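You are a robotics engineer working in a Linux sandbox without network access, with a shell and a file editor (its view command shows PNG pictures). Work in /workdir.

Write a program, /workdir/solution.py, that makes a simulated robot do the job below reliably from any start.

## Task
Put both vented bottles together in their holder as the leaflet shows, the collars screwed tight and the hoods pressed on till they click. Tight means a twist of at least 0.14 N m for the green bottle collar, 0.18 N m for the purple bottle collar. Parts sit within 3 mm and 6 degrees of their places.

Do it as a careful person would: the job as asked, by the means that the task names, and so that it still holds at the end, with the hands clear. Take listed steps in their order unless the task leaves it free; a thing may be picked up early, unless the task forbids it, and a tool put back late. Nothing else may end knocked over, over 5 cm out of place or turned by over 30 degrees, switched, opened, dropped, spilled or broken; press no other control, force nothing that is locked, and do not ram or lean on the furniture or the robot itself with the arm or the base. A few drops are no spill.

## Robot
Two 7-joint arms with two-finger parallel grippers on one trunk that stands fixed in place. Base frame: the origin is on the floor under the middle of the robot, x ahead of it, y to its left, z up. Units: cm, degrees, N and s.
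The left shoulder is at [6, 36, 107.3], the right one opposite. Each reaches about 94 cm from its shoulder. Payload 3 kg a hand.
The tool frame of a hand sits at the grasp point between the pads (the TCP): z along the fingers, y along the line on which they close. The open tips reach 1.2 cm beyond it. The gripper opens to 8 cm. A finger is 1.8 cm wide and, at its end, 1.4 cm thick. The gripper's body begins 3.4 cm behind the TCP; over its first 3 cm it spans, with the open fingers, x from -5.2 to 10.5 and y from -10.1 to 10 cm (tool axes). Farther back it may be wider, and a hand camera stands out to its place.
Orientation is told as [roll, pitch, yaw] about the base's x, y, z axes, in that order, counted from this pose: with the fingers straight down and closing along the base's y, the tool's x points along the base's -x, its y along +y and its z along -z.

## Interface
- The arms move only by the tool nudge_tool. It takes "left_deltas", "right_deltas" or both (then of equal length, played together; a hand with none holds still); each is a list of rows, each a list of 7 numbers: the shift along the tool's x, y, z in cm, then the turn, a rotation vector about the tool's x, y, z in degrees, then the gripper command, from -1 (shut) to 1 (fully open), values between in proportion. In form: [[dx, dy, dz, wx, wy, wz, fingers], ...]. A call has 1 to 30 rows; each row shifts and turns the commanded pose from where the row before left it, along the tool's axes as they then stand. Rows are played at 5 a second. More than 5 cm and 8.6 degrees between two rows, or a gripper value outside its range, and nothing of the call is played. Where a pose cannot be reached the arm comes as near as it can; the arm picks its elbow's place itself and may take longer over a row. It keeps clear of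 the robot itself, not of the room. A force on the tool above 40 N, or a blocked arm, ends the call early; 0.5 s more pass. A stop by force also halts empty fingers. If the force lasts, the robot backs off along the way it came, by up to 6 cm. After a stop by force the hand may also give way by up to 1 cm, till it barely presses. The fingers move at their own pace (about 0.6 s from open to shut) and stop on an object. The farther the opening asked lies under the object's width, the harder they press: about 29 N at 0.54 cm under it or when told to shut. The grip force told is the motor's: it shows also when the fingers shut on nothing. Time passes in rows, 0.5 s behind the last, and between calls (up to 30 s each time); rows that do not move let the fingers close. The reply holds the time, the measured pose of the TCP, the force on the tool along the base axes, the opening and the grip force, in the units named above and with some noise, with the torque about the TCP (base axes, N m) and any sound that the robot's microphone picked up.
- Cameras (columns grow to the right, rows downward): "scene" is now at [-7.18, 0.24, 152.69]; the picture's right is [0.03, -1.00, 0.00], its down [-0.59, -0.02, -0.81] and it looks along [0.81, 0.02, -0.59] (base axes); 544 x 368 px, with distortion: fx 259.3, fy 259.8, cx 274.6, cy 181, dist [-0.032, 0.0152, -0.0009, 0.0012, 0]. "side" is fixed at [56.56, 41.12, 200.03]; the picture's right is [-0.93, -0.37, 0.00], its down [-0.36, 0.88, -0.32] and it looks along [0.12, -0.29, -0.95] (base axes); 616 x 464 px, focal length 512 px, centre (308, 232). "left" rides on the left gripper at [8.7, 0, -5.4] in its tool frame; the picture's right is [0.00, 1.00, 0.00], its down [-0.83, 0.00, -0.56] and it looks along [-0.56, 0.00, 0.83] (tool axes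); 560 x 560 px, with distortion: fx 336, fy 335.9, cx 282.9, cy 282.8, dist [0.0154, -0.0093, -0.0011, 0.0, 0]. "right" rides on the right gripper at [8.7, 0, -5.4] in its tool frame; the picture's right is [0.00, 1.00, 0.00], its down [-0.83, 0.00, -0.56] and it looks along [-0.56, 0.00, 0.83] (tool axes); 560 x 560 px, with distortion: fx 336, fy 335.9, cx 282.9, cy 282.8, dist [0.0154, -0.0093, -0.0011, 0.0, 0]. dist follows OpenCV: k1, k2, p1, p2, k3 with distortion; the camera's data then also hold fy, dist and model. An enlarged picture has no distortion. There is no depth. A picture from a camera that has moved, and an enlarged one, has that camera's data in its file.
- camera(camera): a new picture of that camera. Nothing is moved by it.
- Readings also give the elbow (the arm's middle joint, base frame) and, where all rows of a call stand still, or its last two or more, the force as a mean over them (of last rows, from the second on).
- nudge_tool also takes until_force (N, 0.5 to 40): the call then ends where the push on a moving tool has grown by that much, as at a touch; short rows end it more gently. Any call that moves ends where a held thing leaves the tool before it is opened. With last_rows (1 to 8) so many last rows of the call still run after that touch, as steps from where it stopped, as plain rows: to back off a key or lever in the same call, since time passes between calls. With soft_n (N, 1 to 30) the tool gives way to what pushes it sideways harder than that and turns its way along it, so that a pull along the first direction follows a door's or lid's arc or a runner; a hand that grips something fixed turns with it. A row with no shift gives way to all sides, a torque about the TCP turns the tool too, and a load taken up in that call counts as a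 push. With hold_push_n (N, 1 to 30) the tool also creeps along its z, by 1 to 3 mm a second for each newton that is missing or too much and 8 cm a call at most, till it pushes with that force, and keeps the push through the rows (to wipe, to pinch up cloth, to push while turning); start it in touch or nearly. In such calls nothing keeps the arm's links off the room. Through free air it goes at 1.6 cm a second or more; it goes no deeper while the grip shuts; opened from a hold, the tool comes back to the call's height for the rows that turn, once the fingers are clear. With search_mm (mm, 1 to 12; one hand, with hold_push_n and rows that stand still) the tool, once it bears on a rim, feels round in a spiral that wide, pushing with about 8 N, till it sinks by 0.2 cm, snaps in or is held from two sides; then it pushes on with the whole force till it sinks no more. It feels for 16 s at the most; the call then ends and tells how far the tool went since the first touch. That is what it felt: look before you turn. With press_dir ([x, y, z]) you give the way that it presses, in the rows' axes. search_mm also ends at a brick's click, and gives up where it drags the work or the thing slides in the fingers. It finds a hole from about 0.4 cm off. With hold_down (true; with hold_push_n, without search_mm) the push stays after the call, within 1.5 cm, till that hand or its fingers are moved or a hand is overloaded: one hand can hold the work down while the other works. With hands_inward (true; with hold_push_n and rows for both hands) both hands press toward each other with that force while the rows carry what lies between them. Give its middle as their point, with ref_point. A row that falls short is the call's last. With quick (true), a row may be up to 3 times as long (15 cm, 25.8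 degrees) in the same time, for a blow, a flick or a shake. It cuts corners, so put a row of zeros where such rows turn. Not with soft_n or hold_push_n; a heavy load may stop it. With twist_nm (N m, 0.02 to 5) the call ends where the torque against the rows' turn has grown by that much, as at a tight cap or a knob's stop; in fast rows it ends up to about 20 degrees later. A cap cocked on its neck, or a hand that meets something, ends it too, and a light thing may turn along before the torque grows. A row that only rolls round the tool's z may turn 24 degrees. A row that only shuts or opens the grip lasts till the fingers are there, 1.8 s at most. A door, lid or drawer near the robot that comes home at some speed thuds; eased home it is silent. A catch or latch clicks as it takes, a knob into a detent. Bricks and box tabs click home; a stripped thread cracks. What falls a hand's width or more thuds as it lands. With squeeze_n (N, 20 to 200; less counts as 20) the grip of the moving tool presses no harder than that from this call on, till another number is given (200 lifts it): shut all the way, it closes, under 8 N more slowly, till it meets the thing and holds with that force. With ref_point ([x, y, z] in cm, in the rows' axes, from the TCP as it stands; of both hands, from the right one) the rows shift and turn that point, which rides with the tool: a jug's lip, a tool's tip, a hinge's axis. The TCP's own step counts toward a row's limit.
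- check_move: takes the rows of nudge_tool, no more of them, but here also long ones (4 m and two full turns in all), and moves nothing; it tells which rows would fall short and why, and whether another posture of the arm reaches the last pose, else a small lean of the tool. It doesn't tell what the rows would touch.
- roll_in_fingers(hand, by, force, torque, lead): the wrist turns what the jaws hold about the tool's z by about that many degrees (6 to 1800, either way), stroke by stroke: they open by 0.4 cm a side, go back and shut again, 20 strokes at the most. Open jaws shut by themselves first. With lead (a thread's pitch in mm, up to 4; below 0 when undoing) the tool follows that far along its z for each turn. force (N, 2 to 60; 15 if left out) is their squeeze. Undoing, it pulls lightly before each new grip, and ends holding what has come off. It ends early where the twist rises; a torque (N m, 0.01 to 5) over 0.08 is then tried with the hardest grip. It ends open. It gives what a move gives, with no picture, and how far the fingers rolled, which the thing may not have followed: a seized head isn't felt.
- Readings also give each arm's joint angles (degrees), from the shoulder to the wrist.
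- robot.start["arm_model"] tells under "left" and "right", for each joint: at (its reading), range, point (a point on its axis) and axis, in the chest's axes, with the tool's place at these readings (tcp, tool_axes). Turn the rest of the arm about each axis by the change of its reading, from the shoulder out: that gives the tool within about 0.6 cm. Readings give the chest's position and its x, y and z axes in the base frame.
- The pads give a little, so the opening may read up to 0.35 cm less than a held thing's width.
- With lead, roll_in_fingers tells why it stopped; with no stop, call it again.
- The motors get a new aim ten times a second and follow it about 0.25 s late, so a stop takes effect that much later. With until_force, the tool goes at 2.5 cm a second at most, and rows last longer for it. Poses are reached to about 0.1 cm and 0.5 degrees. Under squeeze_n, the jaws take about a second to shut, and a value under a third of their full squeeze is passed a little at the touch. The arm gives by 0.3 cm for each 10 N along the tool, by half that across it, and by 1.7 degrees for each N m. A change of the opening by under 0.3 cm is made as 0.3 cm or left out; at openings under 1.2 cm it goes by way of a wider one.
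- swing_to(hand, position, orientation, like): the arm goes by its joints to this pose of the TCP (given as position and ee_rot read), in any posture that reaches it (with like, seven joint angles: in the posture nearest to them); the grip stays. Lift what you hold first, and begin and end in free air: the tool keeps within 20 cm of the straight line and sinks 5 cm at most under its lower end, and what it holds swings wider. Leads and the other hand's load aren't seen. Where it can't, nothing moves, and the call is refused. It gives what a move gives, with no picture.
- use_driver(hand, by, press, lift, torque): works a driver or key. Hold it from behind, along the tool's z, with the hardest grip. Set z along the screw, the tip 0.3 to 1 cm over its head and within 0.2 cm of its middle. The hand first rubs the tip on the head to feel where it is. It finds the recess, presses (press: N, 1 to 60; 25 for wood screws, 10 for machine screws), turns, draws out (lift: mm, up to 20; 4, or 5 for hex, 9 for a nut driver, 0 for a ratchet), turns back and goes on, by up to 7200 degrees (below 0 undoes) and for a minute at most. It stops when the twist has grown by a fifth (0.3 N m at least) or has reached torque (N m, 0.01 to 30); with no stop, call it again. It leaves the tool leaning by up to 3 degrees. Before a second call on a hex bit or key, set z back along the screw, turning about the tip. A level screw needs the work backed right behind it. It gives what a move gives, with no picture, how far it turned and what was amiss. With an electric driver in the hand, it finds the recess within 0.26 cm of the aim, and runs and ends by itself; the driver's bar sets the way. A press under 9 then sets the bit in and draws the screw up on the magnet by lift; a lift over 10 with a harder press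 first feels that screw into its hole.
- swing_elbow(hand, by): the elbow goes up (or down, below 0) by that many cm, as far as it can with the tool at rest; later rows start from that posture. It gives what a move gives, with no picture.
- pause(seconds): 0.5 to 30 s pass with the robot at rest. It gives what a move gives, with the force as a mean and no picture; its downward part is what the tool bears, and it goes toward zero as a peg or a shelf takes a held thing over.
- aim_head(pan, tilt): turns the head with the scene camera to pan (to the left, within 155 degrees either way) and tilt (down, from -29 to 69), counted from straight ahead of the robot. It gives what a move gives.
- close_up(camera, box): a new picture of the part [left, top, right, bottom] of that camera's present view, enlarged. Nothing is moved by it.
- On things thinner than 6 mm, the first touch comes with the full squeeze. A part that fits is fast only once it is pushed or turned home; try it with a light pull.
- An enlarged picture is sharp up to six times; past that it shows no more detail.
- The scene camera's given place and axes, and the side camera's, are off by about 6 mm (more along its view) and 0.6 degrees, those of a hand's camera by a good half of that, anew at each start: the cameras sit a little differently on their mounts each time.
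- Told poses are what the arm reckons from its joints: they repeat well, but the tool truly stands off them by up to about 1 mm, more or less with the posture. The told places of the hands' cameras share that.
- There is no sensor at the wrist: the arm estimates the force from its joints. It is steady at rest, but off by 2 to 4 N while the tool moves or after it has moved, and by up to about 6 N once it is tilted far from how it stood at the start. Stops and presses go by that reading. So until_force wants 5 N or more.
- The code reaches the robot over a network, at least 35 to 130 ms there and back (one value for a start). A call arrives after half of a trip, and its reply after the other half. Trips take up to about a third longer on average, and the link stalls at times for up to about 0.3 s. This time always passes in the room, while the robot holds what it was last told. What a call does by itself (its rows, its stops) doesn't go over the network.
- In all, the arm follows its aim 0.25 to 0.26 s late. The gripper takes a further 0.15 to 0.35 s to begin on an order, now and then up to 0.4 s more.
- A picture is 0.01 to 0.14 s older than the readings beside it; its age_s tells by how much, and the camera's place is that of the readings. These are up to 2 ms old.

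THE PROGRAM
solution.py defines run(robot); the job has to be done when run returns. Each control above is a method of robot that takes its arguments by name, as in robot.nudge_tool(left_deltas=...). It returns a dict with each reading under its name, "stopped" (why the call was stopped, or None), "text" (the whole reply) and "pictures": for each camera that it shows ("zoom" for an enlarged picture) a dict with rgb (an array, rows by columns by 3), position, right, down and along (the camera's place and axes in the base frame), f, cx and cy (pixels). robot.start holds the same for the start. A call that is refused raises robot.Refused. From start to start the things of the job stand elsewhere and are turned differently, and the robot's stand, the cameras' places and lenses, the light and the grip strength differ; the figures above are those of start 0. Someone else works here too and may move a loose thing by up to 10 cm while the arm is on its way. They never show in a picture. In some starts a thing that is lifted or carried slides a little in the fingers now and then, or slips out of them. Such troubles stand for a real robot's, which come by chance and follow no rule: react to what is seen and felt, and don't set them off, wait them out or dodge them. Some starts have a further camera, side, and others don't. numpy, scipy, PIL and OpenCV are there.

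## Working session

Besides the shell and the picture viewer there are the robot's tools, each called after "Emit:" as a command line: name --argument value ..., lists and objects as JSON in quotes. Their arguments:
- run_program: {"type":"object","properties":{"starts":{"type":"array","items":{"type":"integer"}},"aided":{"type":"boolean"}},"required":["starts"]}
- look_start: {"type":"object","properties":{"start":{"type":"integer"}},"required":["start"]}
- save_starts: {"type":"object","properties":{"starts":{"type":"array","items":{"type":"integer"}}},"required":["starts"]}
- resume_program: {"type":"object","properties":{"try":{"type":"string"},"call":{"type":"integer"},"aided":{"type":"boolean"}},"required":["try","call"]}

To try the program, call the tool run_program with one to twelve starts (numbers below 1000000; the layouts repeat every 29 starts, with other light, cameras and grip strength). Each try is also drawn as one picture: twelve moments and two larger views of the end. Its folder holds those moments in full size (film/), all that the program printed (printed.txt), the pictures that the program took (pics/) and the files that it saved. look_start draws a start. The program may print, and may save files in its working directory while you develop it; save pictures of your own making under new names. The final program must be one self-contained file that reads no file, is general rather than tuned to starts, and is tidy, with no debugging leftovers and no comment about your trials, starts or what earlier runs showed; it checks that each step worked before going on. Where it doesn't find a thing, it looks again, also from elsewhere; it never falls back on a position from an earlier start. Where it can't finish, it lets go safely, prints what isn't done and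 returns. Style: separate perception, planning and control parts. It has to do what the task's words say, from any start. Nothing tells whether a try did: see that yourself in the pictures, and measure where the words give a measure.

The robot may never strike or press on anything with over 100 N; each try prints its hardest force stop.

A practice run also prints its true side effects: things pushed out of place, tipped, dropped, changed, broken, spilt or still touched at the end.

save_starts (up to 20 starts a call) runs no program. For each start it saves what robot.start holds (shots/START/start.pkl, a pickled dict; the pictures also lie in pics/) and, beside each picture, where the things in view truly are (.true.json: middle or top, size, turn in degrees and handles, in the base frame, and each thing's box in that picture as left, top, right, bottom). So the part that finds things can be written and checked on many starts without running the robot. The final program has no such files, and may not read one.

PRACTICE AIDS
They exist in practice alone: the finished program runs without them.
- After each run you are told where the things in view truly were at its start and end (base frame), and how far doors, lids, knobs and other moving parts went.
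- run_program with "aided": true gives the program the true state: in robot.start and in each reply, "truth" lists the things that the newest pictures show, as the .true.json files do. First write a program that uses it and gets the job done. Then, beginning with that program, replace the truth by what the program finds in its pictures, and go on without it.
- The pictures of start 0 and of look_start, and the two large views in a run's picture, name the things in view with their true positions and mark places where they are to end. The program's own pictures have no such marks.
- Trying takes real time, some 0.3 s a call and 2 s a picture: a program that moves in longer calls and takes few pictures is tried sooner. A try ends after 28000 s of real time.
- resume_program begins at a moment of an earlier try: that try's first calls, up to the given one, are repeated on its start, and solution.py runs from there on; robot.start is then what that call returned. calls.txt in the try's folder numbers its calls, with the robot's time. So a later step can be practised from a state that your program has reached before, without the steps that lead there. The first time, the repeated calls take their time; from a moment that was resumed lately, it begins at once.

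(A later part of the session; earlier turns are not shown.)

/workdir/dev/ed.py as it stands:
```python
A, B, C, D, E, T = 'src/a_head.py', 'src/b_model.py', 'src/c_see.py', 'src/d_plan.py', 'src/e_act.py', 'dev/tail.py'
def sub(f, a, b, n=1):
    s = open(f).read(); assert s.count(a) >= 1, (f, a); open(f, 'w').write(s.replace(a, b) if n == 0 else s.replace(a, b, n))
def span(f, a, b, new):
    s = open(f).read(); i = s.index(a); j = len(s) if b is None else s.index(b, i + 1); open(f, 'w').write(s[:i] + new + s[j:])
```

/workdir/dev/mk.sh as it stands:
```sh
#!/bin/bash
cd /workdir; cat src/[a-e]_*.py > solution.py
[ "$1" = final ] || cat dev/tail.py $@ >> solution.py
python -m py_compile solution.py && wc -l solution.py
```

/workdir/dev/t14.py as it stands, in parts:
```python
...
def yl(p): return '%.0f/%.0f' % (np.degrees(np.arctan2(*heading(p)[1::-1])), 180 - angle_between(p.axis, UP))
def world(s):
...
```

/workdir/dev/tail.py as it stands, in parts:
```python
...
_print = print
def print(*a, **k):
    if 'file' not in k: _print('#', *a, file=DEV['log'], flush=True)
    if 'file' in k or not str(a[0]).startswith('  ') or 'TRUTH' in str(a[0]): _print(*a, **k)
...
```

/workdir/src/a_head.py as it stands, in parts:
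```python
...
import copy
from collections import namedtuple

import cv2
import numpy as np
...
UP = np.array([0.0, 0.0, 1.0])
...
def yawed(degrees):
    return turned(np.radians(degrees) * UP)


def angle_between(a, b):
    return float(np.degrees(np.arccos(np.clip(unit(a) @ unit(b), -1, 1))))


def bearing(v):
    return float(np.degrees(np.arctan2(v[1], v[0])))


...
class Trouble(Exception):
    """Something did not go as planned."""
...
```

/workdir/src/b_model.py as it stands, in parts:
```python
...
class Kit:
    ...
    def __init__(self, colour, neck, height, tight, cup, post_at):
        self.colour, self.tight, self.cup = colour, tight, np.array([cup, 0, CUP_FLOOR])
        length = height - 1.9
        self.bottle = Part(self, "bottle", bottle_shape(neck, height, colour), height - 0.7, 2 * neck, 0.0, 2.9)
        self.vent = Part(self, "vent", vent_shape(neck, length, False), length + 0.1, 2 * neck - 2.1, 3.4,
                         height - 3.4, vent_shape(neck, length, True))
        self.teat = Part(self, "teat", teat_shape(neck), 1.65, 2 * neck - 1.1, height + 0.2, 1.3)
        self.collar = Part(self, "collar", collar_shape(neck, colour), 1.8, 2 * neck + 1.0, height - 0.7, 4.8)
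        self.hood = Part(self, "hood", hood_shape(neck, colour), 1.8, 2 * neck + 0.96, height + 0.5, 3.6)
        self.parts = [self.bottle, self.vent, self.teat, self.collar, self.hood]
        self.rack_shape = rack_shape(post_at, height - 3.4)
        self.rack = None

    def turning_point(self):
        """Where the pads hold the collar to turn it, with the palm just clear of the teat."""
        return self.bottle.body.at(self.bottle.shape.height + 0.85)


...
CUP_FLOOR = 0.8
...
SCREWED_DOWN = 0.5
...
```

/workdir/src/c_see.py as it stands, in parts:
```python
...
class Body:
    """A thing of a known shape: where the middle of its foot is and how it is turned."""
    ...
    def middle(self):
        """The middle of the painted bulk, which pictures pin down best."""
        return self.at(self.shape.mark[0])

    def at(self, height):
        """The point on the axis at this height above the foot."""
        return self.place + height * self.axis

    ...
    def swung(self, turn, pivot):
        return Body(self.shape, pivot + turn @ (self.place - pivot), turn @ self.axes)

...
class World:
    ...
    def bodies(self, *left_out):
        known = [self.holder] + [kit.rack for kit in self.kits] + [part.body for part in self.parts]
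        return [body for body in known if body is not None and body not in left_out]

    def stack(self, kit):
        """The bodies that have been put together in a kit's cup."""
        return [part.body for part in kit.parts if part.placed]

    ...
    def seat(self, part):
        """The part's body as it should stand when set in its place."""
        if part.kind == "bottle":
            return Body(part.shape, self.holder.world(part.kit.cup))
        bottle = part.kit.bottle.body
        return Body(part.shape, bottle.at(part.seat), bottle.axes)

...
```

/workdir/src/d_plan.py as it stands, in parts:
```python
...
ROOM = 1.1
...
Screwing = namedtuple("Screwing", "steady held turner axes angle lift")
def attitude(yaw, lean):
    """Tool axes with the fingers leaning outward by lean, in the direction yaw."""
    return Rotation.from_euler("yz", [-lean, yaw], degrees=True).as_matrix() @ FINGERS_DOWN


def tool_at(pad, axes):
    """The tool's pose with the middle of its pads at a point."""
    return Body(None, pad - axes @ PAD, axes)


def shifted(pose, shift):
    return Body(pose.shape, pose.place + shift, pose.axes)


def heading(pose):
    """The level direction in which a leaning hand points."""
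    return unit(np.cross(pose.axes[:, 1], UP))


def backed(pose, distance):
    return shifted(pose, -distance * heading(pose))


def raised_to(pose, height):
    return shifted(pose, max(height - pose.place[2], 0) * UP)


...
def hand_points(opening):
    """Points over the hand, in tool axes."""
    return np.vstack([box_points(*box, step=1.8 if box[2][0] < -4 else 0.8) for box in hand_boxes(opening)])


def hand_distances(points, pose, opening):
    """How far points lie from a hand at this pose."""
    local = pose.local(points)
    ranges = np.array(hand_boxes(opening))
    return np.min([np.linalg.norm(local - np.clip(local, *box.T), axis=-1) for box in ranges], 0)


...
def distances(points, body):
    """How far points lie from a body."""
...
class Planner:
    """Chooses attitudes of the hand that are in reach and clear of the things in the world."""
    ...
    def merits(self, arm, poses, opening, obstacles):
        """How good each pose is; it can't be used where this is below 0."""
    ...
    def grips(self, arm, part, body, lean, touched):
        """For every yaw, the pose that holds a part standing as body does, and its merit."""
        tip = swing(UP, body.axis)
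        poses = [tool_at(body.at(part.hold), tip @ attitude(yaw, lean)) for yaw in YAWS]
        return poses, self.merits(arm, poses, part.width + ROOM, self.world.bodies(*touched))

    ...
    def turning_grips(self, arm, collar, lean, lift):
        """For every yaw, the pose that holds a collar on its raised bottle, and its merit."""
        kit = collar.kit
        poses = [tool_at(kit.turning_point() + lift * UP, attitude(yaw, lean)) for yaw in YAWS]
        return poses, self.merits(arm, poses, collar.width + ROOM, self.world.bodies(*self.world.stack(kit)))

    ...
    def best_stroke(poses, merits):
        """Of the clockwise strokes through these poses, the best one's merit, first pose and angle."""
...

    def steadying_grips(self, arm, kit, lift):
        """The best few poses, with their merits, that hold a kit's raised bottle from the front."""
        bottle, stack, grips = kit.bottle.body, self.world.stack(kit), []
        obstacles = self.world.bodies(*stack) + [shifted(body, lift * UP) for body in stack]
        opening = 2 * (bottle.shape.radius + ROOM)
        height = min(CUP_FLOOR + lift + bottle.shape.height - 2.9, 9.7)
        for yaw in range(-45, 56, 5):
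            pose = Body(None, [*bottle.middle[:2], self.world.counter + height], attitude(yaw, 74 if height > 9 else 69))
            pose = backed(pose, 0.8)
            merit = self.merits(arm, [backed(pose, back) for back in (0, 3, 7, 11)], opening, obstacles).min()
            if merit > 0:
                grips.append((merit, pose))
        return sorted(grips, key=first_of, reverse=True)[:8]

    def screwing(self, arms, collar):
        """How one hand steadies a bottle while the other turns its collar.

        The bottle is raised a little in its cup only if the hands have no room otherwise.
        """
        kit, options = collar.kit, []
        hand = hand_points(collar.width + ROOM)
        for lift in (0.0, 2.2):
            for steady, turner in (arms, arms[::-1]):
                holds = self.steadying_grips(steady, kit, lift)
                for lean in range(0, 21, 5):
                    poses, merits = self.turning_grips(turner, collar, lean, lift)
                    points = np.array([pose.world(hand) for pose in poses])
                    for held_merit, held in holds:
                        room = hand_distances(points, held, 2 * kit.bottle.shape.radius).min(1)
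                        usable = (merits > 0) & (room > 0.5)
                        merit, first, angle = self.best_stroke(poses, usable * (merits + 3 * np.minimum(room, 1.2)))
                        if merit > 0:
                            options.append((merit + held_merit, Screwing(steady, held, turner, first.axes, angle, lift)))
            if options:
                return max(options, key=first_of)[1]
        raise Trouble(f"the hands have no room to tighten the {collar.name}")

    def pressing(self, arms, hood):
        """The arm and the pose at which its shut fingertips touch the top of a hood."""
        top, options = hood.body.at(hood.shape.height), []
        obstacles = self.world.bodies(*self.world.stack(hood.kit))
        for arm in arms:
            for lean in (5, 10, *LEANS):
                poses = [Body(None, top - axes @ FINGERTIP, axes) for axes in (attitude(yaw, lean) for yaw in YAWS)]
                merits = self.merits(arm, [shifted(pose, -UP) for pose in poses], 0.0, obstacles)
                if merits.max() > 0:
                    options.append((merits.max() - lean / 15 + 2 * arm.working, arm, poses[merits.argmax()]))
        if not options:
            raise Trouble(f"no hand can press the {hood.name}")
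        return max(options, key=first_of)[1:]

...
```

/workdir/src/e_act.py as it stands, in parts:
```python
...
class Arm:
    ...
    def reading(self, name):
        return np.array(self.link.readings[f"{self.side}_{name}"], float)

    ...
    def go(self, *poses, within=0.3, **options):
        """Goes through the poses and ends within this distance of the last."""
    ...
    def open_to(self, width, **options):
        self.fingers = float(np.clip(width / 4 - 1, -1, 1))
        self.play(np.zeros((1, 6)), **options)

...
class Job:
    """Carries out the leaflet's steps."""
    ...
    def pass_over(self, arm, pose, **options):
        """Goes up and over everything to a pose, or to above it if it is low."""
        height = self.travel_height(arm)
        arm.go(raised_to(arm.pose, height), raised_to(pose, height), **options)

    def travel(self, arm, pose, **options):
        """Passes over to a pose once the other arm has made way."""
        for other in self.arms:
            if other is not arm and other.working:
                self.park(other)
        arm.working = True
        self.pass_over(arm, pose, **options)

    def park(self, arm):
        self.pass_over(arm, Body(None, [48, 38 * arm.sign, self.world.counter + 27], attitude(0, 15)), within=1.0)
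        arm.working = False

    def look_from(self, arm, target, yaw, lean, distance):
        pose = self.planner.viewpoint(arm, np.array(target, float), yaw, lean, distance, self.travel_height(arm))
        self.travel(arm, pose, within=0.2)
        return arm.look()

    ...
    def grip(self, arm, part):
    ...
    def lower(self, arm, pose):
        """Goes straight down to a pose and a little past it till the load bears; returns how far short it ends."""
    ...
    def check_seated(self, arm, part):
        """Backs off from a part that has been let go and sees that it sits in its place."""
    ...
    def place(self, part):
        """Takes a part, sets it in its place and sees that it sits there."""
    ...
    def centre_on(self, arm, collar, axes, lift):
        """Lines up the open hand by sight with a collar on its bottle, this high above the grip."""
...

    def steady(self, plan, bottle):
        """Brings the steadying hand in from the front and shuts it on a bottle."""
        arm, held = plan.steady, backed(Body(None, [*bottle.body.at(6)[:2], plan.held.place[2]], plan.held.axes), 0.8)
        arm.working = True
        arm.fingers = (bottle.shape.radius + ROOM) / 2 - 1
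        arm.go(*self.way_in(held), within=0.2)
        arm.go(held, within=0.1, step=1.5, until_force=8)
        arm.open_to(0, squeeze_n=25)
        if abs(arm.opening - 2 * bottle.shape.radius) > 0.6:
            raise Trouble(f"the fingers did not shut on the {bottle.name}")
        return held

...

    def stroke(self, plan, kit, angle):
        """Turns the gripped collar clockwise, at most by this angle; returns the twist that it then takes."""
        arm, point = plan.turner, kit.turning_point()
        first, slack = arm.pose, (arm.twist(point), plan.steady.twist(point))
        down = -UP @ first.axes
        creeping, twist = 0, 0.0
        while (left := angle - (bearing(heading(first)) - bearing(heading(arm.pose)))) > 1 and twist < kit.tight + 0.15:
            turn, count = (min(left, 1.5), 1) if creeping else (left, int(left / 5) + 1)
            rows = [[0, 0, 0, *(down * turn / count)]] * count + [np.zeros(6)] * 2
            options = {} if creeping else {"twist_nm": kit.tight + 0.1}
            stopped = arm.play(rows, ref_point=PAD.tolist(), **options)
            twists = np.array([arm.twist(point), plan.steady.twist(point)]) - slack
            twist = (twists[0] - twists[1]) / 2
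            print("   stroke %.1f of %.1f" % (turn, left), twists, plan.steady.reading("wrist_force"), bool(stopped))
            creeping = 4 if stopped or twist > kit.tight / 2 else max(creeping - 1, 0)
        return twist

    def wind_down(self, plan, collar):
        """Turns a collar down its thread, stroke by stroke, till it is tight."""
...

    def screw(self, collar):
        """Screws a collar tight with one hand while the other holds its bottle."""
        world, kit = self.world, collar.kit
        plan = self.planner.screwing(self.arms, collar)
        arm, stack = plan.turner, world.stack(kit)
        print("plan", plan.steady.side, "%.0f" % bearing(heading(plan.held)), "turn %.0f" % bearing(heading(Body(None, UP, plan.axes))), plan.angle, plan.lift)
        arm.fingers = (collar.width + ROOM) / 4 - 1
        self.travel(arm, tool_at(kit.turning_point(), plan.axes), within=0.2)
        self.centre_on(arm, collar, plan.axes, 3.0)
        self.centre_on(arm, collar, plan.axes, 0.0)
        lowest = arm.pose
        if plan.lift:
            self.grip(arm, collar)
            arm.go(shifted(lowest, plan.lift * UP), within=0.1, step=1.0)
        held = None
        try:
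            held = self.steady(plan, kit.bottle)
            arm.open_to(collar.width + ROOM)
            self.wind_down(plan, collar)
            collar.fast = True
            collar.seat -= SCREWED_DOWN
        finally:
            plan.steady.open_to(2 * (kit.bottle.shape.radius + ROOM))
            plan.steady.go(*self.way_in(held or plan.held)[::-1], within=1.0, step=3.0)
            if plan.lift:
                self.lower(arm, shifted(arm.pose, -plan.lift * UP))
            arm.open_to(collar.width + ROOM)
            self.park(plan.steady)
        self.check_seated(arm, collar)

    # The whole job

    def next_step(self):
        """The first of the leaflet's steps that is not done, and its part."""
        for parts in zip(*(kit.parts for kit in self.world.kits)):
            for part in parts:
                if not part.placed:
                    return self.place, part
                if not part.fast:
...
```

Emit:
resume_program --try "022_start5" --call 165 --aided true

```text
start 5: the program ran to its end; ended at 286 s after 27 calls; force stops 0; side effects: feed short on the floor; feed short vent on the floor; feed short teat on the floor; feed short collar on the floor; picture: runs/037_start5/film.png
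truly, at the start (base frame, cm): twin bottle holder middle [74.4, 2.9, 92.8], turned -92.0 degrees; tall vented bottle middle [75.6, 28.3, 98.1], turned -93.0 degrees; wide vent tube middle [76.5, 36.3, 98.1], turned 177.0 degrees; wide latex teat middle [67.7, 20.7, 93.4], turned 177.0 degrees; short vented bottle middle [79.2, -21.9, 96.6], turned -79.0 degrees; narrow vent tube middle [81.2, -29.6, 96.6], turned -169.0 degrees; narrow latex teat middle [70.4, -15.4, 93.4], turned -169.0 degrees; green bottle collar middle [75.2, 19.8, 92.5], turned 177.0 degrees; green teat hood middle [67.6, 28.7, 93.6], turned 177.0 degrees; purple bottle collar middle [77.6, -13.5, 92.5], turned -169.0 degrees; purple teat hood middle [71.4, -23.4, 93.6], turned -169.0 degrees; tall bottle rack middle [71.6, 28.0, 96.2], turned -93.0 degrees; short bottle rack middle [75.2, -22.1, 94.7], turned -79.0 degrees; bottle leaflet middle [91.5, 38.5, 104.3], turned -90.0 degrees
truly, at the end (base frame, cm): twin bottle holder middle [74.4, 2.8, 92.8], turned -92.0 degrees; tall vented bottle middle [74.5, 7.9, 98.5], turned -72.0 degrees; wide vent tube middle [74.6, 7.9, 101.0], turned 158.0 degrees; wide latex teat middle [74.6, 7.9, 107.5], turned 144.0 degrees; short vented bottle middle [7.6, -32.7, 2.3], turned -74.0 degrees; narrow vent tube middle [5.0, -33.6, 2.0], turned -74.0 degrees; narrow latex teat middle [0.1, -35.1, 2.0], turned -72.0 degrees; green bottle collar middle [75.2, 19.8, 92.5], turned 177.0 degrees; green teat hood middle [67.6, 28.7, 93.6], turned 177.0 degrees; purple bottle collar middle [2.2, -34.4, 2.2], turned -72.0 degrees; purple teat hood middle [71.4, -23.4, 93.6], turned -169.0 degrees; tall bottle rack middle [71.6, 28.0, 96.2], turned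 -93.0 degrees; short bottle rack middle [75.2, -22.1, 94.7], turned -79.0 degrees
plan left 30 turn 55 35 2.2
   TRUTH 10 short vented bottle [74.3, -2.5, 97.1] -> [74.2, -2.5, 99.3] tilt 0 yaw -61->-60
   TRUTH 10 narrow vent tube [74.2, -2.5, 99.5] -> [74.2, -2.5, 101.7] tilt 0 yaw -141->-140
   TRUTH 10 narrow latex teat [74.2, -2.4, 104.5] -> [74.2, -2.4, 106.7] tilt 0 yaw -135->-135
   TRUTH 10 purple bottle collar [74.3, -2.5, 102.7] -> [74.3, -2.4, 104.9] tilt 0 yaw -104->-103
Trouble: a pose was out of reach
   TRUTH 15 short vented bottle [74.2, -2.5, 99.2] -> [52.5, -38.0, 113.9] tilt 53 yaw -60->-112
   TRUTH 15 narrow vent tube [74.2, -2.5, 101.7] -> [50.5, -38.0, 115.3] tilt 53 yaw -140->145
   TRUTH 15 narrow latex teat [74.2, -2.4, 106.7] -> [46.4, -37.9, 118.3] tilt 55 yaw -135->151
   TRUTH 15 purple bottle collar [74.2, -2.4, 104.9] -> [48.0, -37.9, 117.3] tilt 53 yaw -104->-152
plan left 30 turn 55 35 2.2
   TRUTH 18 short vented bottle [52.5, -38.0, 113.9] -> [7.6, -32.7, 2.3] tilt 91 yaw -112->-74
   TRUTH 18 narrow vent tube [50.5, -37.9, 115.3] -> [5.0, -33.6, 2.0] tilt 87 yaw 145->-74
   TRUTH 18 narrow latex teat [46.5, -37.8, 118.3] -> [0.1, -35.1, 2.0] tilt 92 yaw 151->-72
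   TRUTH 18 purple bottle collar [48.0, -37.8, 117.3] -> [2.2, -34.4, 2.2] tilt 91 yaw -152->-72
Trouble: the purple collar is not where it was
plan left 30 turn 55 35 2.2
Trouble: the purple collar is not where it was
calls 27 pics 6 real 89 cpu 8
```

```bash
cd /workdir && cut -c1-420 runs/037_start5/trace.txt | head -32
```

```text
1 pause {'seconds': 0.5}
# plan left 30 turn 55 35 2.2
2 r 6  [74.22, -2.4, 112.31] [ 0. -5. 55.] F [-0.8, 0.6, -1.4] Tz -0.06 w 5.51 0.1 
3 camera {'camera': 'right'}
     see_collar True err [-0.03  0.04 -0.15] tilt 0.2/0 yaw -104 bottle -61 z 101.6 q 0.79 0.1s
4 r 6 {'until_force': 10} [74.25, -2.53, 106.3] [ 0. -5. 55.] F [1.1, -1.0, -0.8] Tz 0.06 w 5.51 0.2 
5 camera {'camera': 'right'}
     see_collar True err [-0.02  0.04 -0.15] tilt 0.2/0 yaw -104 bottle -61 z 101.6 q 0.77 0.1s
6 camera {'camera': 'right'}
     see_collar True err [-0.02  0.05 -0.15] tilt 0.2/0 yaw -104 bottle -61 z 101.6 q 0.80 0.1s
7 r 3 {'until_force': 10} [74.25, -2.41, 103.35] [ 0. -5. 55.] F [-0.1, 0.6, 0.9] Tz 0.01 w 5.51 0.0 
8 camera {'camera': 'right'}
     see_collar True err [-0.03  0.05 -0.15] tilt 0.2/0 yaw -104 bottle -61 z 101.6 q 0.56 0.2s
9 r 1 {'squeeze_n': 60} [74.27, -2.41, 103.36] [-0. -5. 55.] F [0.3, 0.2, 1.3] Tz -0.04 w 4.32 30.7 
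#    TRUTH 10 short vented bottle [74.3, -2.5, 97.1] -> [74.2, -2.5, 99.3] tilt 0 yaw -61->-60
#    TRUTH 10 narrow vent tube [74.2, -2.5, 99.5] -> [74.2, -2.5, 101.7] tilt 0 yaw -141->-140
#    TRUTH 10 narrow latex teat [74.2, -2.4, 104.5] -> [74.2, -2.4, 106.7] tilt 0 yaw -135->-135
#    TRUTH 10 purple bottle collar [74.3, -2.5, 102.7] -> [74.3, -2.4, 104.9] tilt 0 yaw -104->-103
10 r 3  [74.27, -2.39, 105.59] [ 0. -5. 55.] F [0.7, 0.4, -0.7] Tz -0.01 w 4.32 31.0 
11 l 20  [55.78, -10.21, 110.96] [  3. -71.  26.] F [-1.0, 0.0, 0.8] Tz -0.09 w 6.85 0.0  left hand out of reach, approached as far as the arm can: row 14 (row 14: the arm would meet the other arm; short by 2.8 cm and 4.0 degrees)
12 l 1  [55.77, -10.18, 110.99] [  3. -71.  26.] F [-0.9, -0.1, 0.7] Tz -0.08 w 6.85 0.0 
13 l 14  [57.73, -11.88, 109.0] [ -1. -74.  30.] F [-1.9, 0.7, 0.1] Tz -0.12 w 6.85 0.0  left hand out of reach, approached as far as the arm can: row 14 (row 14: the arm would meet the other arm; short by 2.3 cm and 0.0 degrees)
# Trouble: a pose was out of reach
14 l 1  [57.74, -11.88, 108.99] [ -1. -74.  30.] F [-1.9, 0.7, 0.2] Tz -0.12 w 6.85 0.2 
#    TRUTH 15 short vented bottle [74.2, -2.5, 99.2] -> [52.5, -38.0, 113.9] tilt 53 yaw -60->-112
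#    TRUTH 15 narrow vent tube [74.2, -2.5, 101.7] -> [50.5, -38.0, 115.3] tilt 53 yaw -140->145
#    TRUTH 15 narrow latex teat [74.2, -2.4, 106.7] -> [46.4, -37.9, 118.3] tilt 55 yaw -135->151
#    TRUTH 15 purple bottle collar [74.2, -2.4, 104.9] -> [48.0, -37.9, 117.3] tilt 53 yaw -104->-152
15 r 14  [47.88, -37.92, 117.94] [ -0. -15.  -0.] F [0.1, 0.8, -2.0] Tz -0.04 w 4.3 30.9 
16 l 2  [57.72, -11.89, 112.38] [ -1. -74.  30.] F [-2.9, -0.8, 1.2] Tz -0.1 w 6.85 0.0 
# plan left 30 turn 55 35 2.2
17 l 14  [47.9, 38.0, 117.86] [  0. -15.   0.] F [1.1, 0.2, 0.5] Tz 0.02 w 6.85 0.1 
```

```bash
cd /workdir && cat > dev/x12.py <<'EOF'

def rows_to(now, poses, g):
    rows = []
    for p in poses:
        rows.append([*((p.place - now.place) @ now.axes), *np.degrees(Rotation.from_matrix(now.axes.T @ p.axes).as_rotvec()), g]); now = p
    return [[float(v) for v in r] for r in rows]
def _run(robot):
    r = robot.pause(seconds=0.5)
    grey = dict(rgb=np.full((40, 40, 3), 100) + np.arange(40)[:, None, None])
    robot.start = dict(r, pictures=dict(left=grey, right=grey), arm_model=dict(left=dict(point=[[6, 36, 0]]), right=dict(point=[[6, -36, 0]])))
    job = Job(robot); L, R = job.arms; R.fingers = -1
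    _print(R.reading('joint angles'), R.reading('elbow'), L.reading('joint angles'))
    for z, lean in ((100.7, 74), (99.4, 69)):
      for yaw in (0, 10, 20, 30, 40):
        held = backed(Body(None, [74.25, -2.45, z], attitude(yaw, lean)), 0.8)
        for name, way in (('low', [shifted(backed(held, 22), 2*UP), shifted(backed(held, 11), 1*UP), backed(held, 5), held]),):
            t = robot.check_move(left_deltas=rows_to(L.pose, way, 0.7))['text']
            _print(z, yaw, name, t[:330].replace('\n', ' | '))
EOF
dev/mk.sh dev/x12.py
```

```text
1702 solution.py
```

Emit:
resume_program --try "037_start5" --call 175 --aided true

```text
start 5: the program ran to its end; ended at 253 s after 11 calls; force stops 0; side effects: feed short collar is still touched; picture: runs/038_start5/film.png
truly, at the start (base frame, cm): twin bottle holder middle [74.4, 2.9, 92.8], turned -92.0 degrees; tall vented bottle middle [75.6, 28.3, 98.1], turned -93.0 degrees; wide vent tube middle [76.5, 36.3, 98.1], turned 177.0 degrees; wide latex teat middle [67.7, 20.7, 93.4], turned 177.0 degrees; short vented bottle middle [79.2, -21.9, 96.6], turned -79.0 degrees; narrow vent tube middle [81.2, -29.6, 96.6], turned -169.0 degrees; narrow latex teat middle [70.4, -15.4, 93.4], turned -169.0 degrees; green bottle collar middle [75.2, 19.8, 92.5], turned 177.0 degrees; green teat hood middle [67.6, 28.7, 93.6], turned 177.0 degrees; purple bottle collar middle [77.6, -13.5, 92.5], turned -169.0 degrees; purple teat hood middle [71.4, -23.4, 93.6], turned -169.0 degrees; tall bottle rack middle [71.6, 28.0, 96.2], turned -93.0 degrees; short bottle rack middle [75.2, -22.1, 94.7], turned -79.0 degrees; bottle leaflet middle [91.5, 38.5, 104.3], turned -90.0 degrees
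truly, at the end (base frame, cm): twin bottle holder middle [74.4, 2.8, 92.8], turned -92.0 degrees; tall vented bottle middle [74.5, 7.9, 98.5], turned -72.0 degrees; wide vent tube middle [74.6, 7.9, 101.0], turned 158.0 degrees; wide latex teat middle [74.6, 7.9, 107.5], turned 144.0 degrees; short vented bottle middle [74.2, -2.5, 99.2], turned -60.0 degrees; narrow vent tube middle [74.2, -2.5, 101.7], turned -140.0 degrees; narrow latex teat middle [74.2, -2.4, 106.7], turned -135.0 degrees; green bottle collar middle [75.2, 19.8, 92.5], turned 177.0 degrees; green teat hood middle [67.6, 28.7, 93.6], turned 177.0 degrees; purple bottle collar middle [74.3, -2.4, 104.9], turned -104.0 degrees; purple teat hood middle [71.4, -23.4, 93.6], turned -169.0 degrees; puree pot middle [93.0, 5.0, 93.5], turned -90.0 degrees; short bottle rack middle [75.2, -22.1, 94.7], turned -79.0 degrees; coffee bean dish middle [94.0, -18.0, 93.3], turned -90.0 degrees; water jug middle [105.0, -5.0, 97.0], turned 0.0 degrees; tall bottle rack middle [71.6, 28.0, 96.2], turned -93.0 degrees
[ -7.2  55.7  62.8  60.9 -46.3  82.3 -11.5] [ 34.9  -32.29 121.99] [-26.8 -36.5  19.4 139.6  16.1  61.2 -15.7]
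100.7 0 low every row is in reach
100.7 10 low every row is in reach
100.7 20 low every row is in reach
100.7 30 low every row is in reach
100.7 40 low left hand would fall short: row 1, 2 (row 1: the arm would meet the other arm; short by 6.5 cm and 8.0 degrees; another posture of the arm reaches the last pose)
99.4 0 low every row is in reach
99.4 10 low every row is in reach
99.4 20 low every row is in reach
99.4 30 low every row is in reach
99.4 40 low left hand would fall short: row 1, 2 (row 1: the arm would meet the other arm; short by 6.1 cm and 7.0 degrees; another posture of the arm reaches the last pose)
calls 11 pics 0 real 5 cpu 0
```

```bash
cd /workdir && cat > /tmp/e.py <<'EOF'
exec(open('dev/ed.py').read())
span(D, "        height = min(CUP_FLOOR + lift", "    def screwing(", '''        height = min(CUP_FLOOR + lift + bottle.shape.height - 2.9, 9.7)
        for yaw in range(-45, 66, 5):
            if arm.sign * (yaw - bearing(bottle.place - arm.shoulder)) > 57:
                continue
            for lean in (74, 69, 65):
                pose = backed(Body(None, [*bottle.middle[:2], self.world.counter + height], attitude(yaw, lean)), 0.8)
                merit = self.merits(arm, [backed(pose, back) for back in (0, 3, 7, 11)], opening, obstacles).min()
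                if merit > 0:
                    grips.append((merit, pose))
                    break
        return grips

''')
sub(D, '"""The best few poses, with their merits, that', '"""The poses, with their merits, that')
EOF
python /tmp/e.py; cat > dev/t16.py <<'EOF'
exec(open('/workdir/dev/t14.py').read().split("if __name__")[0])
for a, sg in zip(arms, (1, -1)): a.sign = sg
for s in range(15):
    w, h = world(s); P = Planner(w); out = '%d %s %g' % (s, h['centre'][:2], h['yaw']); t = time.time()
    for k in w.kits:
        if k.colour == 'green': k.collar.body = w.seat(k.collar); k.collar.placed = True
        try: p = P.screwing(arms, k.collar)
        except Trouble: out += ' FAIL'; continue
        first = tool_at(k.turning_point() + p.lift*UP, p.axes)
        room = [hand_distances(first.swung(yawed(-a), k.turning_point()).world(hand_points(k.collar.width+ROOM)), p.held, 2*k.bottle.shape.radius).min() for a in (0, p.angle/2, p.angle)]
        r2 = min(distances(p.held.world(hand_points(2*k.bottle.shape.radius+2.2)), b).min() for b in w.bodies(*w.stack(k))+[shifted(b, p.lift*UP) for b in w.stack(k)])
        out += ' | lift %.1f hold %s %s r%.1f turn %s %d room %s' % (p.lift, p.steady.side, yl(p.held), r2, yl(first), p.angle, np.round(room, 1))
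    print(out, '%.1fs' % (time.time()-t), flush=True)
EOF
python dev/t16.py
```

```text
0 [75.0, 1.8] -65 | lift 2.2 hold L 25/74 r1.0 turn 60/5 15 room [1.  1.3 1.5] | lift 0.0 hold R 25/74 r1.0 turn 60/0 75 room [1.4 3.  1.1] 5.2s
1 [76.9, 2.7] -85 | lift 2.2 hold L 20/74 r1.1 turn 50/5 25 room [1.2 1.5 1.5] | lift 0.0 hold R 5/74 r1.0 turn 40/5 75 room [1.3 2.3 1. ] 5.6s
2 [73.3, 3.1] -98 | lift 0.0 hold L 25/69 r1.1 turn 50/0 25 room [0.7 0.6 0.6] | lift 0.0 hold R -10/74 r1.0 turn 25/0 75 room [1.4 3.  1.1] 4.1s
3 [78.8, 1.5] -74 | lift 2.2 hold L 20/74 r1.1 turn 45/10 15 room [0.7 0.6 0.5] | lift 0.0 hold R 0/74 r1.0 turn 30/10 65 room [1.5 1.3 1.2] 5.3s
4 [78.1, 4.7] -87 | lift 2.2 hold L 25/74 r1.1 turn 60/10 35 room [0.9 0.6 0.6] | lift 0.0 hold R 0/74 r1.0 turn 30/10 65 room [1.5 1.3 1.2] 5.5s
5 [74.4, 2.9] -92 | lift 0.0 hold L 25/69 r1.1 turn 50/0 20 room [0.7 0.6 0.6] | lift 0.0 hold R -5/74 r1.0 turn 30/0 75 room [1.4 3.  1.1] 4.1s
6 [78.6, 2.3] -91 | lift 2.2 hold L 25/74 r1.1 turn 60/10 40 room [0.9 0.6 0.5] | lift 0.0 hold R -15/74 r1.0 turn 15/10 65 room [1.5 1.3 1.2] 5.4s
7 [76.6, 4.2] -103 | lift 0.0 hold L 25/69 r1.1 turn 50/0 30 room [0.7 0.6 0.6] | lift 0.0 hold R -15/74 r1.0 turn 15/10 65 room [1.5 1.3 1.2] 3.5s
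8 [70.1, 4.4] -84 | lift 0.0 hold R 40/69 r1.1 turn 65/0 25 room [0.7 0.6 0.6] | lift 0.0 hold R 5/74 r1.0 turn 40/0 75 room [1.4 3.  1.1] 3.4s
9 [78.6, 2.8] -99 | lift 2.2 hold L 15/74 r1.1 turn 45/5 30 room [1.2 1.5 1.5] | lift 0.0 hold R -15/74 r1.0 turn 10/10 60 room [1.4 1.3 1.2] 5.9s
10 [71.3, -1.0] -92 | lift 0.0 hold L 20/69 r1.1 turn 45/0 15 room [0.7 0.6 0.6] | lift 0.0 hold R -5/74 r1.0 turn 30/0 75 room [1.4 3.  1.1] 3.7s
11 [72.0, 3.4] -95 | lift 0.0 hold R 45/69 r0.9 turn 70/0 45 room [0.7 0.6 0.6] | lift 0.0 hold R -5/74 r1.0 turn 30/0 75 room [1.4 3.  1.1] 3.7s
12 [76.1, 2.2] -87 | lift 0.0 hold L 25/69 r1.1 turn 50/0 15 room [0.7 0.6 0.6] | lift 0.0 hold R 0/74 r1.0 turn 35/5 70 room [1.3 2.3 1.3] 3.6s
13 [70.3, 5.2] -86 | lift 0.0 hold R 55/69 r1.1 turn 80/0 45 room [0.7 0.6 0.6] | lift 0.0 hold R 5/74 r1.0 turn 40/0 75 room [1.4 3.  1.1] 3.7s
14 [69.2, 4.4] -101 | lift 0.0 hold R 40/69 r1.1 turn 65/0 45 room [0.7 0.6 0.6] | lift 0.0 hold R -10/74 r1.0 turn 25/0 75 room [1.4 3.  1.1] 3.5s
```

```bash
cd /workdir && cat > /tmp/e.py <<'EOF'
exec(open('dev/ed.py').read())
span(D, "    def steadying_grips(", "    def pressing(", '''    def steadying_grips(self, arm, kit, lift):
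        """The poses, with their merits, that hold a kit's raised bottle from the front."""
        bottle, stack, grips = kit.bottle.body, self.world.stack(kit), []
        obstacles = self.world.bodies(*stack) + [shifted(body, lift * UP) for body in stack]
        opening = 2 * (bottle.shape.radius + ROOM)
        height = self.world.counter + min(CUP_FLOOR + lift + bottle.shape.height - 2.9, 9.7)
        for yaw in range(-45, 66, 5):
            if arm.sign * (yaw - bearing(bottle.place - arm.shoulder)) > 57:
                continue
            for lean in (74, 69, 65):
                pose = beside(bottle, height, attitude(yaw, lean))
                merit = self.merits(arm, [backed(pose, back) for back in (0, 3, 7, 11)], opening, obstacles).min()
                if merit > 0:
                    grips.append((merit, pose))
                    break
        return grips

    def screwing(self, arms, collar, failed):
        """How one hand steadies a bottle while the other turns its collar, other than in the ways that failed.

        The bottle is raised a little in its cup only if the hands have no room otherwise.
        """
        kit, options = collar.kit, []
        hand = hand_points(collar.width + ROOM)
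        for lift in (0.0, 2.2):
            for steady, turner in (arms, arms[::-1]):
                shunned = [heading(plan.held) for plan in failed if plan.steady is steady and plan.lift == lift]
                holds = [(merit, held) for merit, held in self.steadying_grips(steady, kit, lift)
                         if all(angle_between(heading(held), way) > 7 for way in shunned)]
                for lean in range(0, 21, 5):
                    poses, merits = self.turning_grips(turner, collar, lean, lift)
                    points = np.array([pose.world(hand) for pose in poses])[merits > 0]
                    for held_merit, held in holds if len(points) else ():
                        room = np.zeros(len(poses))
                        room[merits > 0] = hand_distances(points, held, 2 * kit.bottle.shape.radius).min(1)
                        merit, first, angle = self.best_stroke(poses, (room > 0.5) * (merits + 3 * np.minimum(room, 1.2)))
                        if merit > 0:
                            options.append((merit + held_merit, Screwing(steady, held, turner, first.axes, angle, lift)))
            if options:
                return max(options, key=first_of)[1]
        if failed:
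            return failed[0]
        raise Trouble(f"the hands have no room to tighten the {collar.name}")

''')
sub(D, "def raised_to(", '''def beside(bottle, height, axes):
    """The pose at which the fingertips just reach round a bottle at this height."""
    return backed(Body(None, [*bottle.at(height - bottle.place[2])[:2], height], axes), 0.8)


def way_in(pose):
    """The poses by which a level hand comes from in front of the counter to just before this one."""
    return [shifted(backed(pose, 22), 2.0 * UP), shifted(backed(pose, 11), 1.0 * UP), backed(pose, 5)]


def raised_to(''')
span(E, "    def park(self, arm):", "    def look_from(", '''    def resting_pose(self, arm):
        return Body(None, [48, 38 * arm.sign, self.world.counter + 27], attitude(0, 15))

    def park(self, arm):
        self.pass_over(arm, self.resting_pose(arm), within=1.0)
        arm.working = False

''')
span(E, "    def steady(self, plan", "    def stroke(self, plan", '''    @contextmanager
    def raising(self, plan, collar):
        """The turning hand holds a bottle raised by its collar; afterwards it sets it down and opens."""
        arm = plan.turner
        lowest = arm.pose.place[2]
        try:
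            if plan.lift:
                self.grip(arm, collar)
                arm.go(shifted(arm.pose, plan.lift * UP), within=0.1, step=1.0)
            yield
        finally:
            if plan.lift and arm.holds(collar):
                self.lower(arm, shifted(arm.pose, (lowest - arm.pose.place[2]) * UP))
            arm.open_to(collar.width + ROOM)

    @contextmanager
    def steadying(self, plan, bottle):
        """The steadying hand comes in from the front and holds a bottle; afterwards it leaves the same way."""
        arm, held = plan.steady, beside(bottle.body, plan.held.place[2], plan.held.axes)
        wide = 2 * (bottle.shape.radius + ROOM)
        try:
            arm.fingers = wide / 4 - 1
            arm.go(*way_in(held), within=0.2)
            arm.go(held, within=0.1, step=1.5, until_force=8)
            arm.open_to(0, squeeze_n=25)
            if abs(arm.opening - 2 * bottle.shape.radius) > 0.6:
                raise Trouble(f"the fingers did not shut on the {bottle.name}")
            yield
        finally:
            arm.open_to(wide)
            behind = [pose for pose in way_in(held)[::-1] if (pose.place - arm.pose.place) @ heading(held) < 0]
            arm.go(*behind, self.resting_pose(arm), within=1.0, step=3.0)

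''')
span(E, "    def screw(self, collar):", "    # The whole job", '''    def screw(self, collar):
        """Screws a collar tight with one hand while the other holds its bottle."""
        kit = collar.kit
        plan = self.planner.screwing(self.arms, collar, kit.tried)
        kit.tried.append(plan)
        arm = plan.turner
        print("plan", plan.steady.side, "%.0f" % bearing(heading(plan.held)), "turn %.0f" % bearing(heading(Body(None, UP, plan.axes))), plan.angle, plan.lift)
        arm.fingers = (collar.width + ROOM) / 4 - 1
        self.travel(arm, tool_at(kit.turning_point(), plan.axes), within=0.2)
        self.centre_on(arm, collar, plan.axes, 3.0)
        self.centre_on(arm, collar, plan.axes, 0.0)
        with self.raising(plan, collar), self.steadying(plan, kit.bottle):
            arm.open_to(collar.width + ROOM)
            self.wind_down(plan, collar)
        collar.fast = True
        collar.seat -= SCREWED_DOWN
        self.check_seated(arm, collar)

''')
sub(B, "        self.rack = None\n", "        self.rack = None\n        self.tried = []\n")
sub(A, "from collections import namedtuple\n", "from collections import namedtuple\nfrom contextlib import contextmanager\n")
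EOF
python /tmp/e.py;  python dev/resume.py 022_start5 165 "P['purple collar'].placed = True; P['purple collar'].body = w.seat(P['purple collar'])"
```

```text
1729 solution.py
```

Emit:
resume_program --try "022_start5" --call 165 --aided true

```text
start 5: the program ran to its end; ended at 660 s after 249 calls; force stops 0; side effects: none; picture: runs/039_start5/film.png
truly, at the start (base frame, cm): twin bottle holder middle [74.4, 2.9, 92.8], turned -92.0 degrees; tall vented bottle middle [75.6, 28.3, 98.1], turned -93.0 degrees; wide vent tube middle [76.5, 36.3, 98.1], turned 177.0 degrees; wide latex teat middle [67.7, 20.7, 93.4], turned 177.0 degrees; short vented bottle middle [79.2, -21.9, 96.6], turned -79.0 degrees; narrow vent tube middle [81.2, -29.6, 96.6], turned -169.0 degrees; narrow latex teat middle [70.4, -15.4, 93.4], turned -169.0 degrees; green bottle collar middle [75.2, 19.8, 92.5], turned 177.0 degrees; green teat hood middle [67.6, 28.7, 93.6], turned 177.0 degrees; purple bottle collar middle [77.6, -13.5, 92.5], turned -169.0 degrees; purple teat hood middle [71.4, -23.4, 93.6], turned -169.0 degrees; tall bottle rack middle [71.6, 28.0, 96.2], turned -93.0 degrees; short bottle rack middle [75.2, -22.1, 94.7], turned -79.0 degrees; bottle leaflet middle [91.5, 38.5, 104.3], turned -90.0 degrees
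truly, at the end (base frame, cm): twin bottle holder middle [74.5, 2.8, 92.8], turned -92.0 degrees; tall vented bottle middle [74.5, 8.0, 98.5], turned -73.0 degrees; wide vent tube middle [74.6, 7.9, 101.0], turned 157.0 degrees; wide latex teat middle [74.6, 7.9, 107.5], turned 143.0 degrees; short vented bottle middle [74.4, -2.4, 97.0], turned -59.0 degrees; narrow vent tube middle [74.3, -2.4, 99.5], turned -139.0 degrees; green bottle collar middle [74.5, 8.0, 105.2], turned -122.0 degrees; green teat hood middle [74.5, 8.0, 108.0], turned 163.0 degrees; purple bottle collar middle [74.4, -2.4, 102.2], turned 67.0 degrees; purple teat hood middle [74.4, -2.4, 105.0], turned -154.0 degrees; tall bottle rack middle [71.6, 28.0, 96.2], turned -93.0 degrees; short bottle rack middle [75.2, -22.1, 94.7], turned -79.0 degrees
plan left 25 turn 50 30 2.2
   TRUTH 15 short vented bottle [74.3, -2.5, 97.0] -> [74.3, -2.5, 99.2] tilt 0 yaw -61->-61
   TRUTH 15 narrow vent tube [74.2, -2.5, 99.5] -> [74.2, -2.5, 101.7] tilt 0 yaw -141->-141
   TRUTH 15 narrow latex teat [74.3, -2.4, 104.5] -> [74.3, -2.5, 106.7] tilt 0 yaw -135->-135
   TRUTH 15 purple bottle collar [74.3, -2.5, 102.7] -> [74.3, -2.5, 104.9] tilt 0 yaw -104->-104
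   TRUTH 100 short vented bottle [74.4, -2.3, 99.2] -> [74.4, -2.4, 97.1] tilt 0 yaw -59->-59
   TRUTH 100 narrow vent tube [74.4, -2.4, 101.6] -> [74.4, -2.4, 99.5] tilt 0 yaw -139->-139
   TRUTH 100 narrow latex teat [74.4, -2.3, 106.6] -> [74.4, -2.4, 104.5] tilt 0 yaw -134->-134
   TRUTH 100 purple bottle collar [74.4, -2.3, 104.3] -> [74.4, -2.4, 102.2] tilt 0 yaw 67->67
plan right 0 turn 35 75 0.0
calls 249 pics 30 real 942 cpu 12
```

```bash
cd /workdir && grep -n "stroke\|seated\|press\|see_collar\|heard\|reach" runs/039_start5/trace.txt | cut -c1-170 | awk 'NR<14 || NR>20' | head -110; sed -n 14,24p runs/039_start5/trace.txt | cut -c1-200
```

```text
5:     see_collar True err [-0.03  0.07 -0.15] tilt 0.2/0 yaw -104 bottle -61 z 101.6 q 0.79 0.1s
11:     see_collar True err [-0.03  0.03 -0.15] tilt 0.2/0 yaw -104 bottle -61 z 101.6 q 0.80 0.1s
13:     see_collar True err [-0.04  0.02 -0.15] tilt 0.2/0 yaw -104 bottle -61 z 101.6 q 0.79 0.1s
17:     see_collar True err [-0.03  0.03 -0.15] tilt 0.2/0 yaw -104 bottle -61 z 101.6 q 0.61 0.1s
33:#    stroke 30.0 of 30.0 [ 0.03 -0.01] [-0.2 -2.7  1.6] False
38:#    stroke 30.0 of 30.0 [ 0.18 -0.02] [-1.4 -1.4  1.5] False
43:#    stroke 30.0 of 30.0 [-0.13  0.03] [-1.6 -1.4  0.5] False
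48:#    stroke 30.0 of 30.0 [-0.13 -0.01] [-1.8 -2.2  0.3] False
53:#    stroke 30.0 of 30.0 [-0.1   0.05] [ 1.1 -3.2  1.3] False
58:#    stroke 30.0 of 30.0 [0.11 0.01] [-0.2 -1.8  1.8] False
63:#    stroke 30.0 of 30.0 [0.07 0.11] [ 0.1 -1.7  2.2] False
68:#    stroke 30.0 of 30.0 [0.11 0.02] [-2.9 -2.6  2.9] False
73:#    stroke 30.0 of 30.0 [ 0.03 -0.17] [-0.8 -2.3  0.9] False
113:#    stroke 30.0 of 30.0 [ 0.09 -0.07] [ 1.6 -1.8  1.3] False
118:#    stroke 30.0 of 30.0 [-0.16  0.03] [ 0.1 -2.7  2.6] False
123:#    stroke 30.0 of 30.0 [-0.13  0.08] [-0.4 -1.5  3. ] True
125:#    stroke 1.5 of 15.2 [ 0.2  -0.19] [-0.4  0.   2.8] False
127:#    stroke 1.5 of 14.6 [ 0.43 -0.43] [-1.4 -0.3  2.6] False
139:     see_seated purple collar [0.07 0.13 0.09] err [-0.07 -0.03 -0.11] tilt 0.2/0 yaw 67 bottle -59 z 101.1 q 0.82 0.1s
140:#    seated purple collar aside 0.07 high 0.13 tilt 0.1
170:     see_seated green collar [ 0.04 -0.04  0.27] err [ 0.03  0.07 -0.04] tilt 0.1/0 yaw 112 bottle -72 z 104.6 q 0.85 0.1s
171:#    seated green collar aside 0.04 high -0.04 tilt 0.3
175:     see_collar True err [-0.    0.07 -0.04] tilt 0.1/0 yaw 112 bottle -72 z 104.6 q 0.83 0.1s
178:     see_collar True err [ 0.    0.05 -0.04] tilt 0.1/0 yaw 112 bottle -72 z 104.6 q 0.79 0.1s
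181:     see_collar True err [-0.    0.06 -0.04] tilt 0.1/0 yaw 112 bottle -72 z 104.6 q 0.78 0.1s
184:     see_collar True err [ 0.    0.06 -0.04] tilt 0.1/0 yaw 112 bottle -72 z 104.6 q 0.82 0.1s
192:#    stroke 75.0 of 75.0 [-0.   -0.01] [ 1.1 -3.3 -1.4] False
197:#    stroke 75.0 of 75.0 [-0.03  0.01] [ 0.7 -1.3  1. ] False
202:#    stroke 75.0 of 75.0 [ 0.05 -0.16] [ 0.3 -2.9  0.5] False
207:#    stroke 75.0 of 75.0 [-0.04 -0.05] [-0.7 -2.5  1.1] False
212:#    stroke 75.0 of 75.0 [0.06 0.04] [-0.7 -3.1 -1.1] False
217:#    stroke 75.0 of 75.0 [-0.09  0.13] [-0.6 -3.8 -1.8] False
222:#    stroke 75.0 of 75.0 [-0.01 -0.05] [-0.6 -2.8 -1.4] False
227:#    stroke 75.0 of 75.0 [-0.03  0.11] [ 0.4 -5.4 -1.9] True
229:#    stroke 1.5 of 6.7 [ 0.34 -0.27] [ 0.4 -4.5 -1.9] False
236:     see_seated green collar [0.02 0.   0.39] err [-0.02 -0.01 -0.03] tilt 0.2/0 yaw -122 bottle -73 z 104.1 q 0.86 0.1s
237:#    seated green collar aside 0.02 high 0.00 tilt 0.4
271:     see_seated purple hood [0.02 0.02 0.64] err [-0.01  0.04 -0.19] tilt 0.8/0 yaw -154 bottle -59 z 102.9 q 0.66 0.1s
272:#    seated purple hood aside 0.02 high 0.02 tilt 0.6
277:#    press 0.34 [-2.4  0.1  2. ] 0
279:#    press 0.31 [-1.6  0.1  5.3] 0
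281:#    press 0.30 [-1.7 -0.2  9.1] 0
283:#    press 0.27 [-1.  -0.3 13.7] 0
285:#    press 0.25 [-1.8 -0.6 16.9] 0
286:205 r 1  [74.8, -2.11, 108.55] [ 0. -5. 25.] F [-0.4, -0.8, 20.3] Tz -0.05 w 0.0 0.9  heard: snap
287:#    press 0.16 [-0.4 -0.8 20.3] 1
295:     see_seated purple hood [ 0.02 -0.01  1.52] err [-0.06  0.04 -0.15] tilt 1.3/0 yaw -154 bottle -59 z 102.7 q 0.61 0.1s
296:#    seated purple hood aside 0.02 high -0.01 tilt 1.5
327:     see_seated green hood [0.05 0.08 0.88] err [-0.03  0.03  0.  ] tilt 0.9/0 yaw 163 bottle -73 z 105.9 q 0.70 0.1s
328:#    seated green hood aside 0.05 high 0.08 tilt 0.9
333:#    press 0.34 [-0.3  0.4  1.3] 0
335:#    press 0.06 [-0.3  0.1  1. ] 0
337:#    press -0.02 [-0.5 -0.2  4. ] 0
339:#    press -0.04 [-0.5 -0.2  7.3] 0
341:#    press -0.06 [-0.4 -0.3 10.6] 0
343:#    press -0.06 [-0.1 -0.6 15.6] 0
345:#    press -0.07 [-0.5 -0.5 18.3] 0
346:243 l 1  [74.92, 7.8, 111.41] [ -0.  -5. -20.] F [0.2, -0.6, 22.5] Tz 0.15 w 0.0 13.8  heard: snap
347:#    press -0.18 [ 0.2 -0.6 22.5] 1
354:     see_seated green hood [0.12 0.11 0.69] err [-0.1   0.    0.04] tilt 0.5/0 yaw 163 bottle -73 z 105.7 q 0.70 0.1s
355:#    seated green hood aside 0.12 high 0.11 tilt 0.7
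10 r 4 {'until_force': 10} [74.36, -2.55, 103.34] [-0. -5. 50.] F [-0.6, -1.3, -0.2] Tz 0.05 w 5.51 0.2 
11 r 1 {'until_force': 10} [74.15, -2.48, 103.31] [-0. -5. 50.] F [-0.8, -0.9, -1.5] Tz 0.04 w 5.51 0.1 
12 camera {'camera': 'right'}
     see_collar True err [-0.03  0.03 -0.15] tilt 0.2/0 yaw -104 bottle -61 z 101.6 q 0.61 0.1s
13 r 2 {'until_force': 10} [74.27, -2.46, 103.29] [ 0. -5. 50.] F [-0.2, 0.0, -1.6] Tz 0.05 w 5.51 0.0 
14 r 1 {'squeeze_n': 60} [74.27, -2.46, 103.3] [ 0. -5. 50.] F [-0.4, -0.2, -1.5] Tz 0.06 w 4.32 30.5 
#    TRUTH 15 short vented bottle [74.3, -2.5, 97.0] -> [74.3, -2.5, 99.2] tilt 0 yaw -61->-61
#    TRUTH 15 narrow vent tube [74.2, -2.5, 99.5] -> [74.2, -2.5, 101.7] tilt 0 yaw -141->-141
#    TRUTH 15 narrow latex teat [74.3, -2.4, 104.5] -> [74.3, -2.5, 106.7] tilt 0 yaw -135->-135
#    TRUTH 15 purple bottle collar [74.3, -2.5, 102.7] -> [74.3, -2.5, 104.9] tilt 0 yaw -104->-104
15 r 3  [74.29, -2.47, 105.46] [ 0. -5. 50.] F [-0.6, -0.2, -2.0] Tz -0.18 w 4.32 31.4 
```

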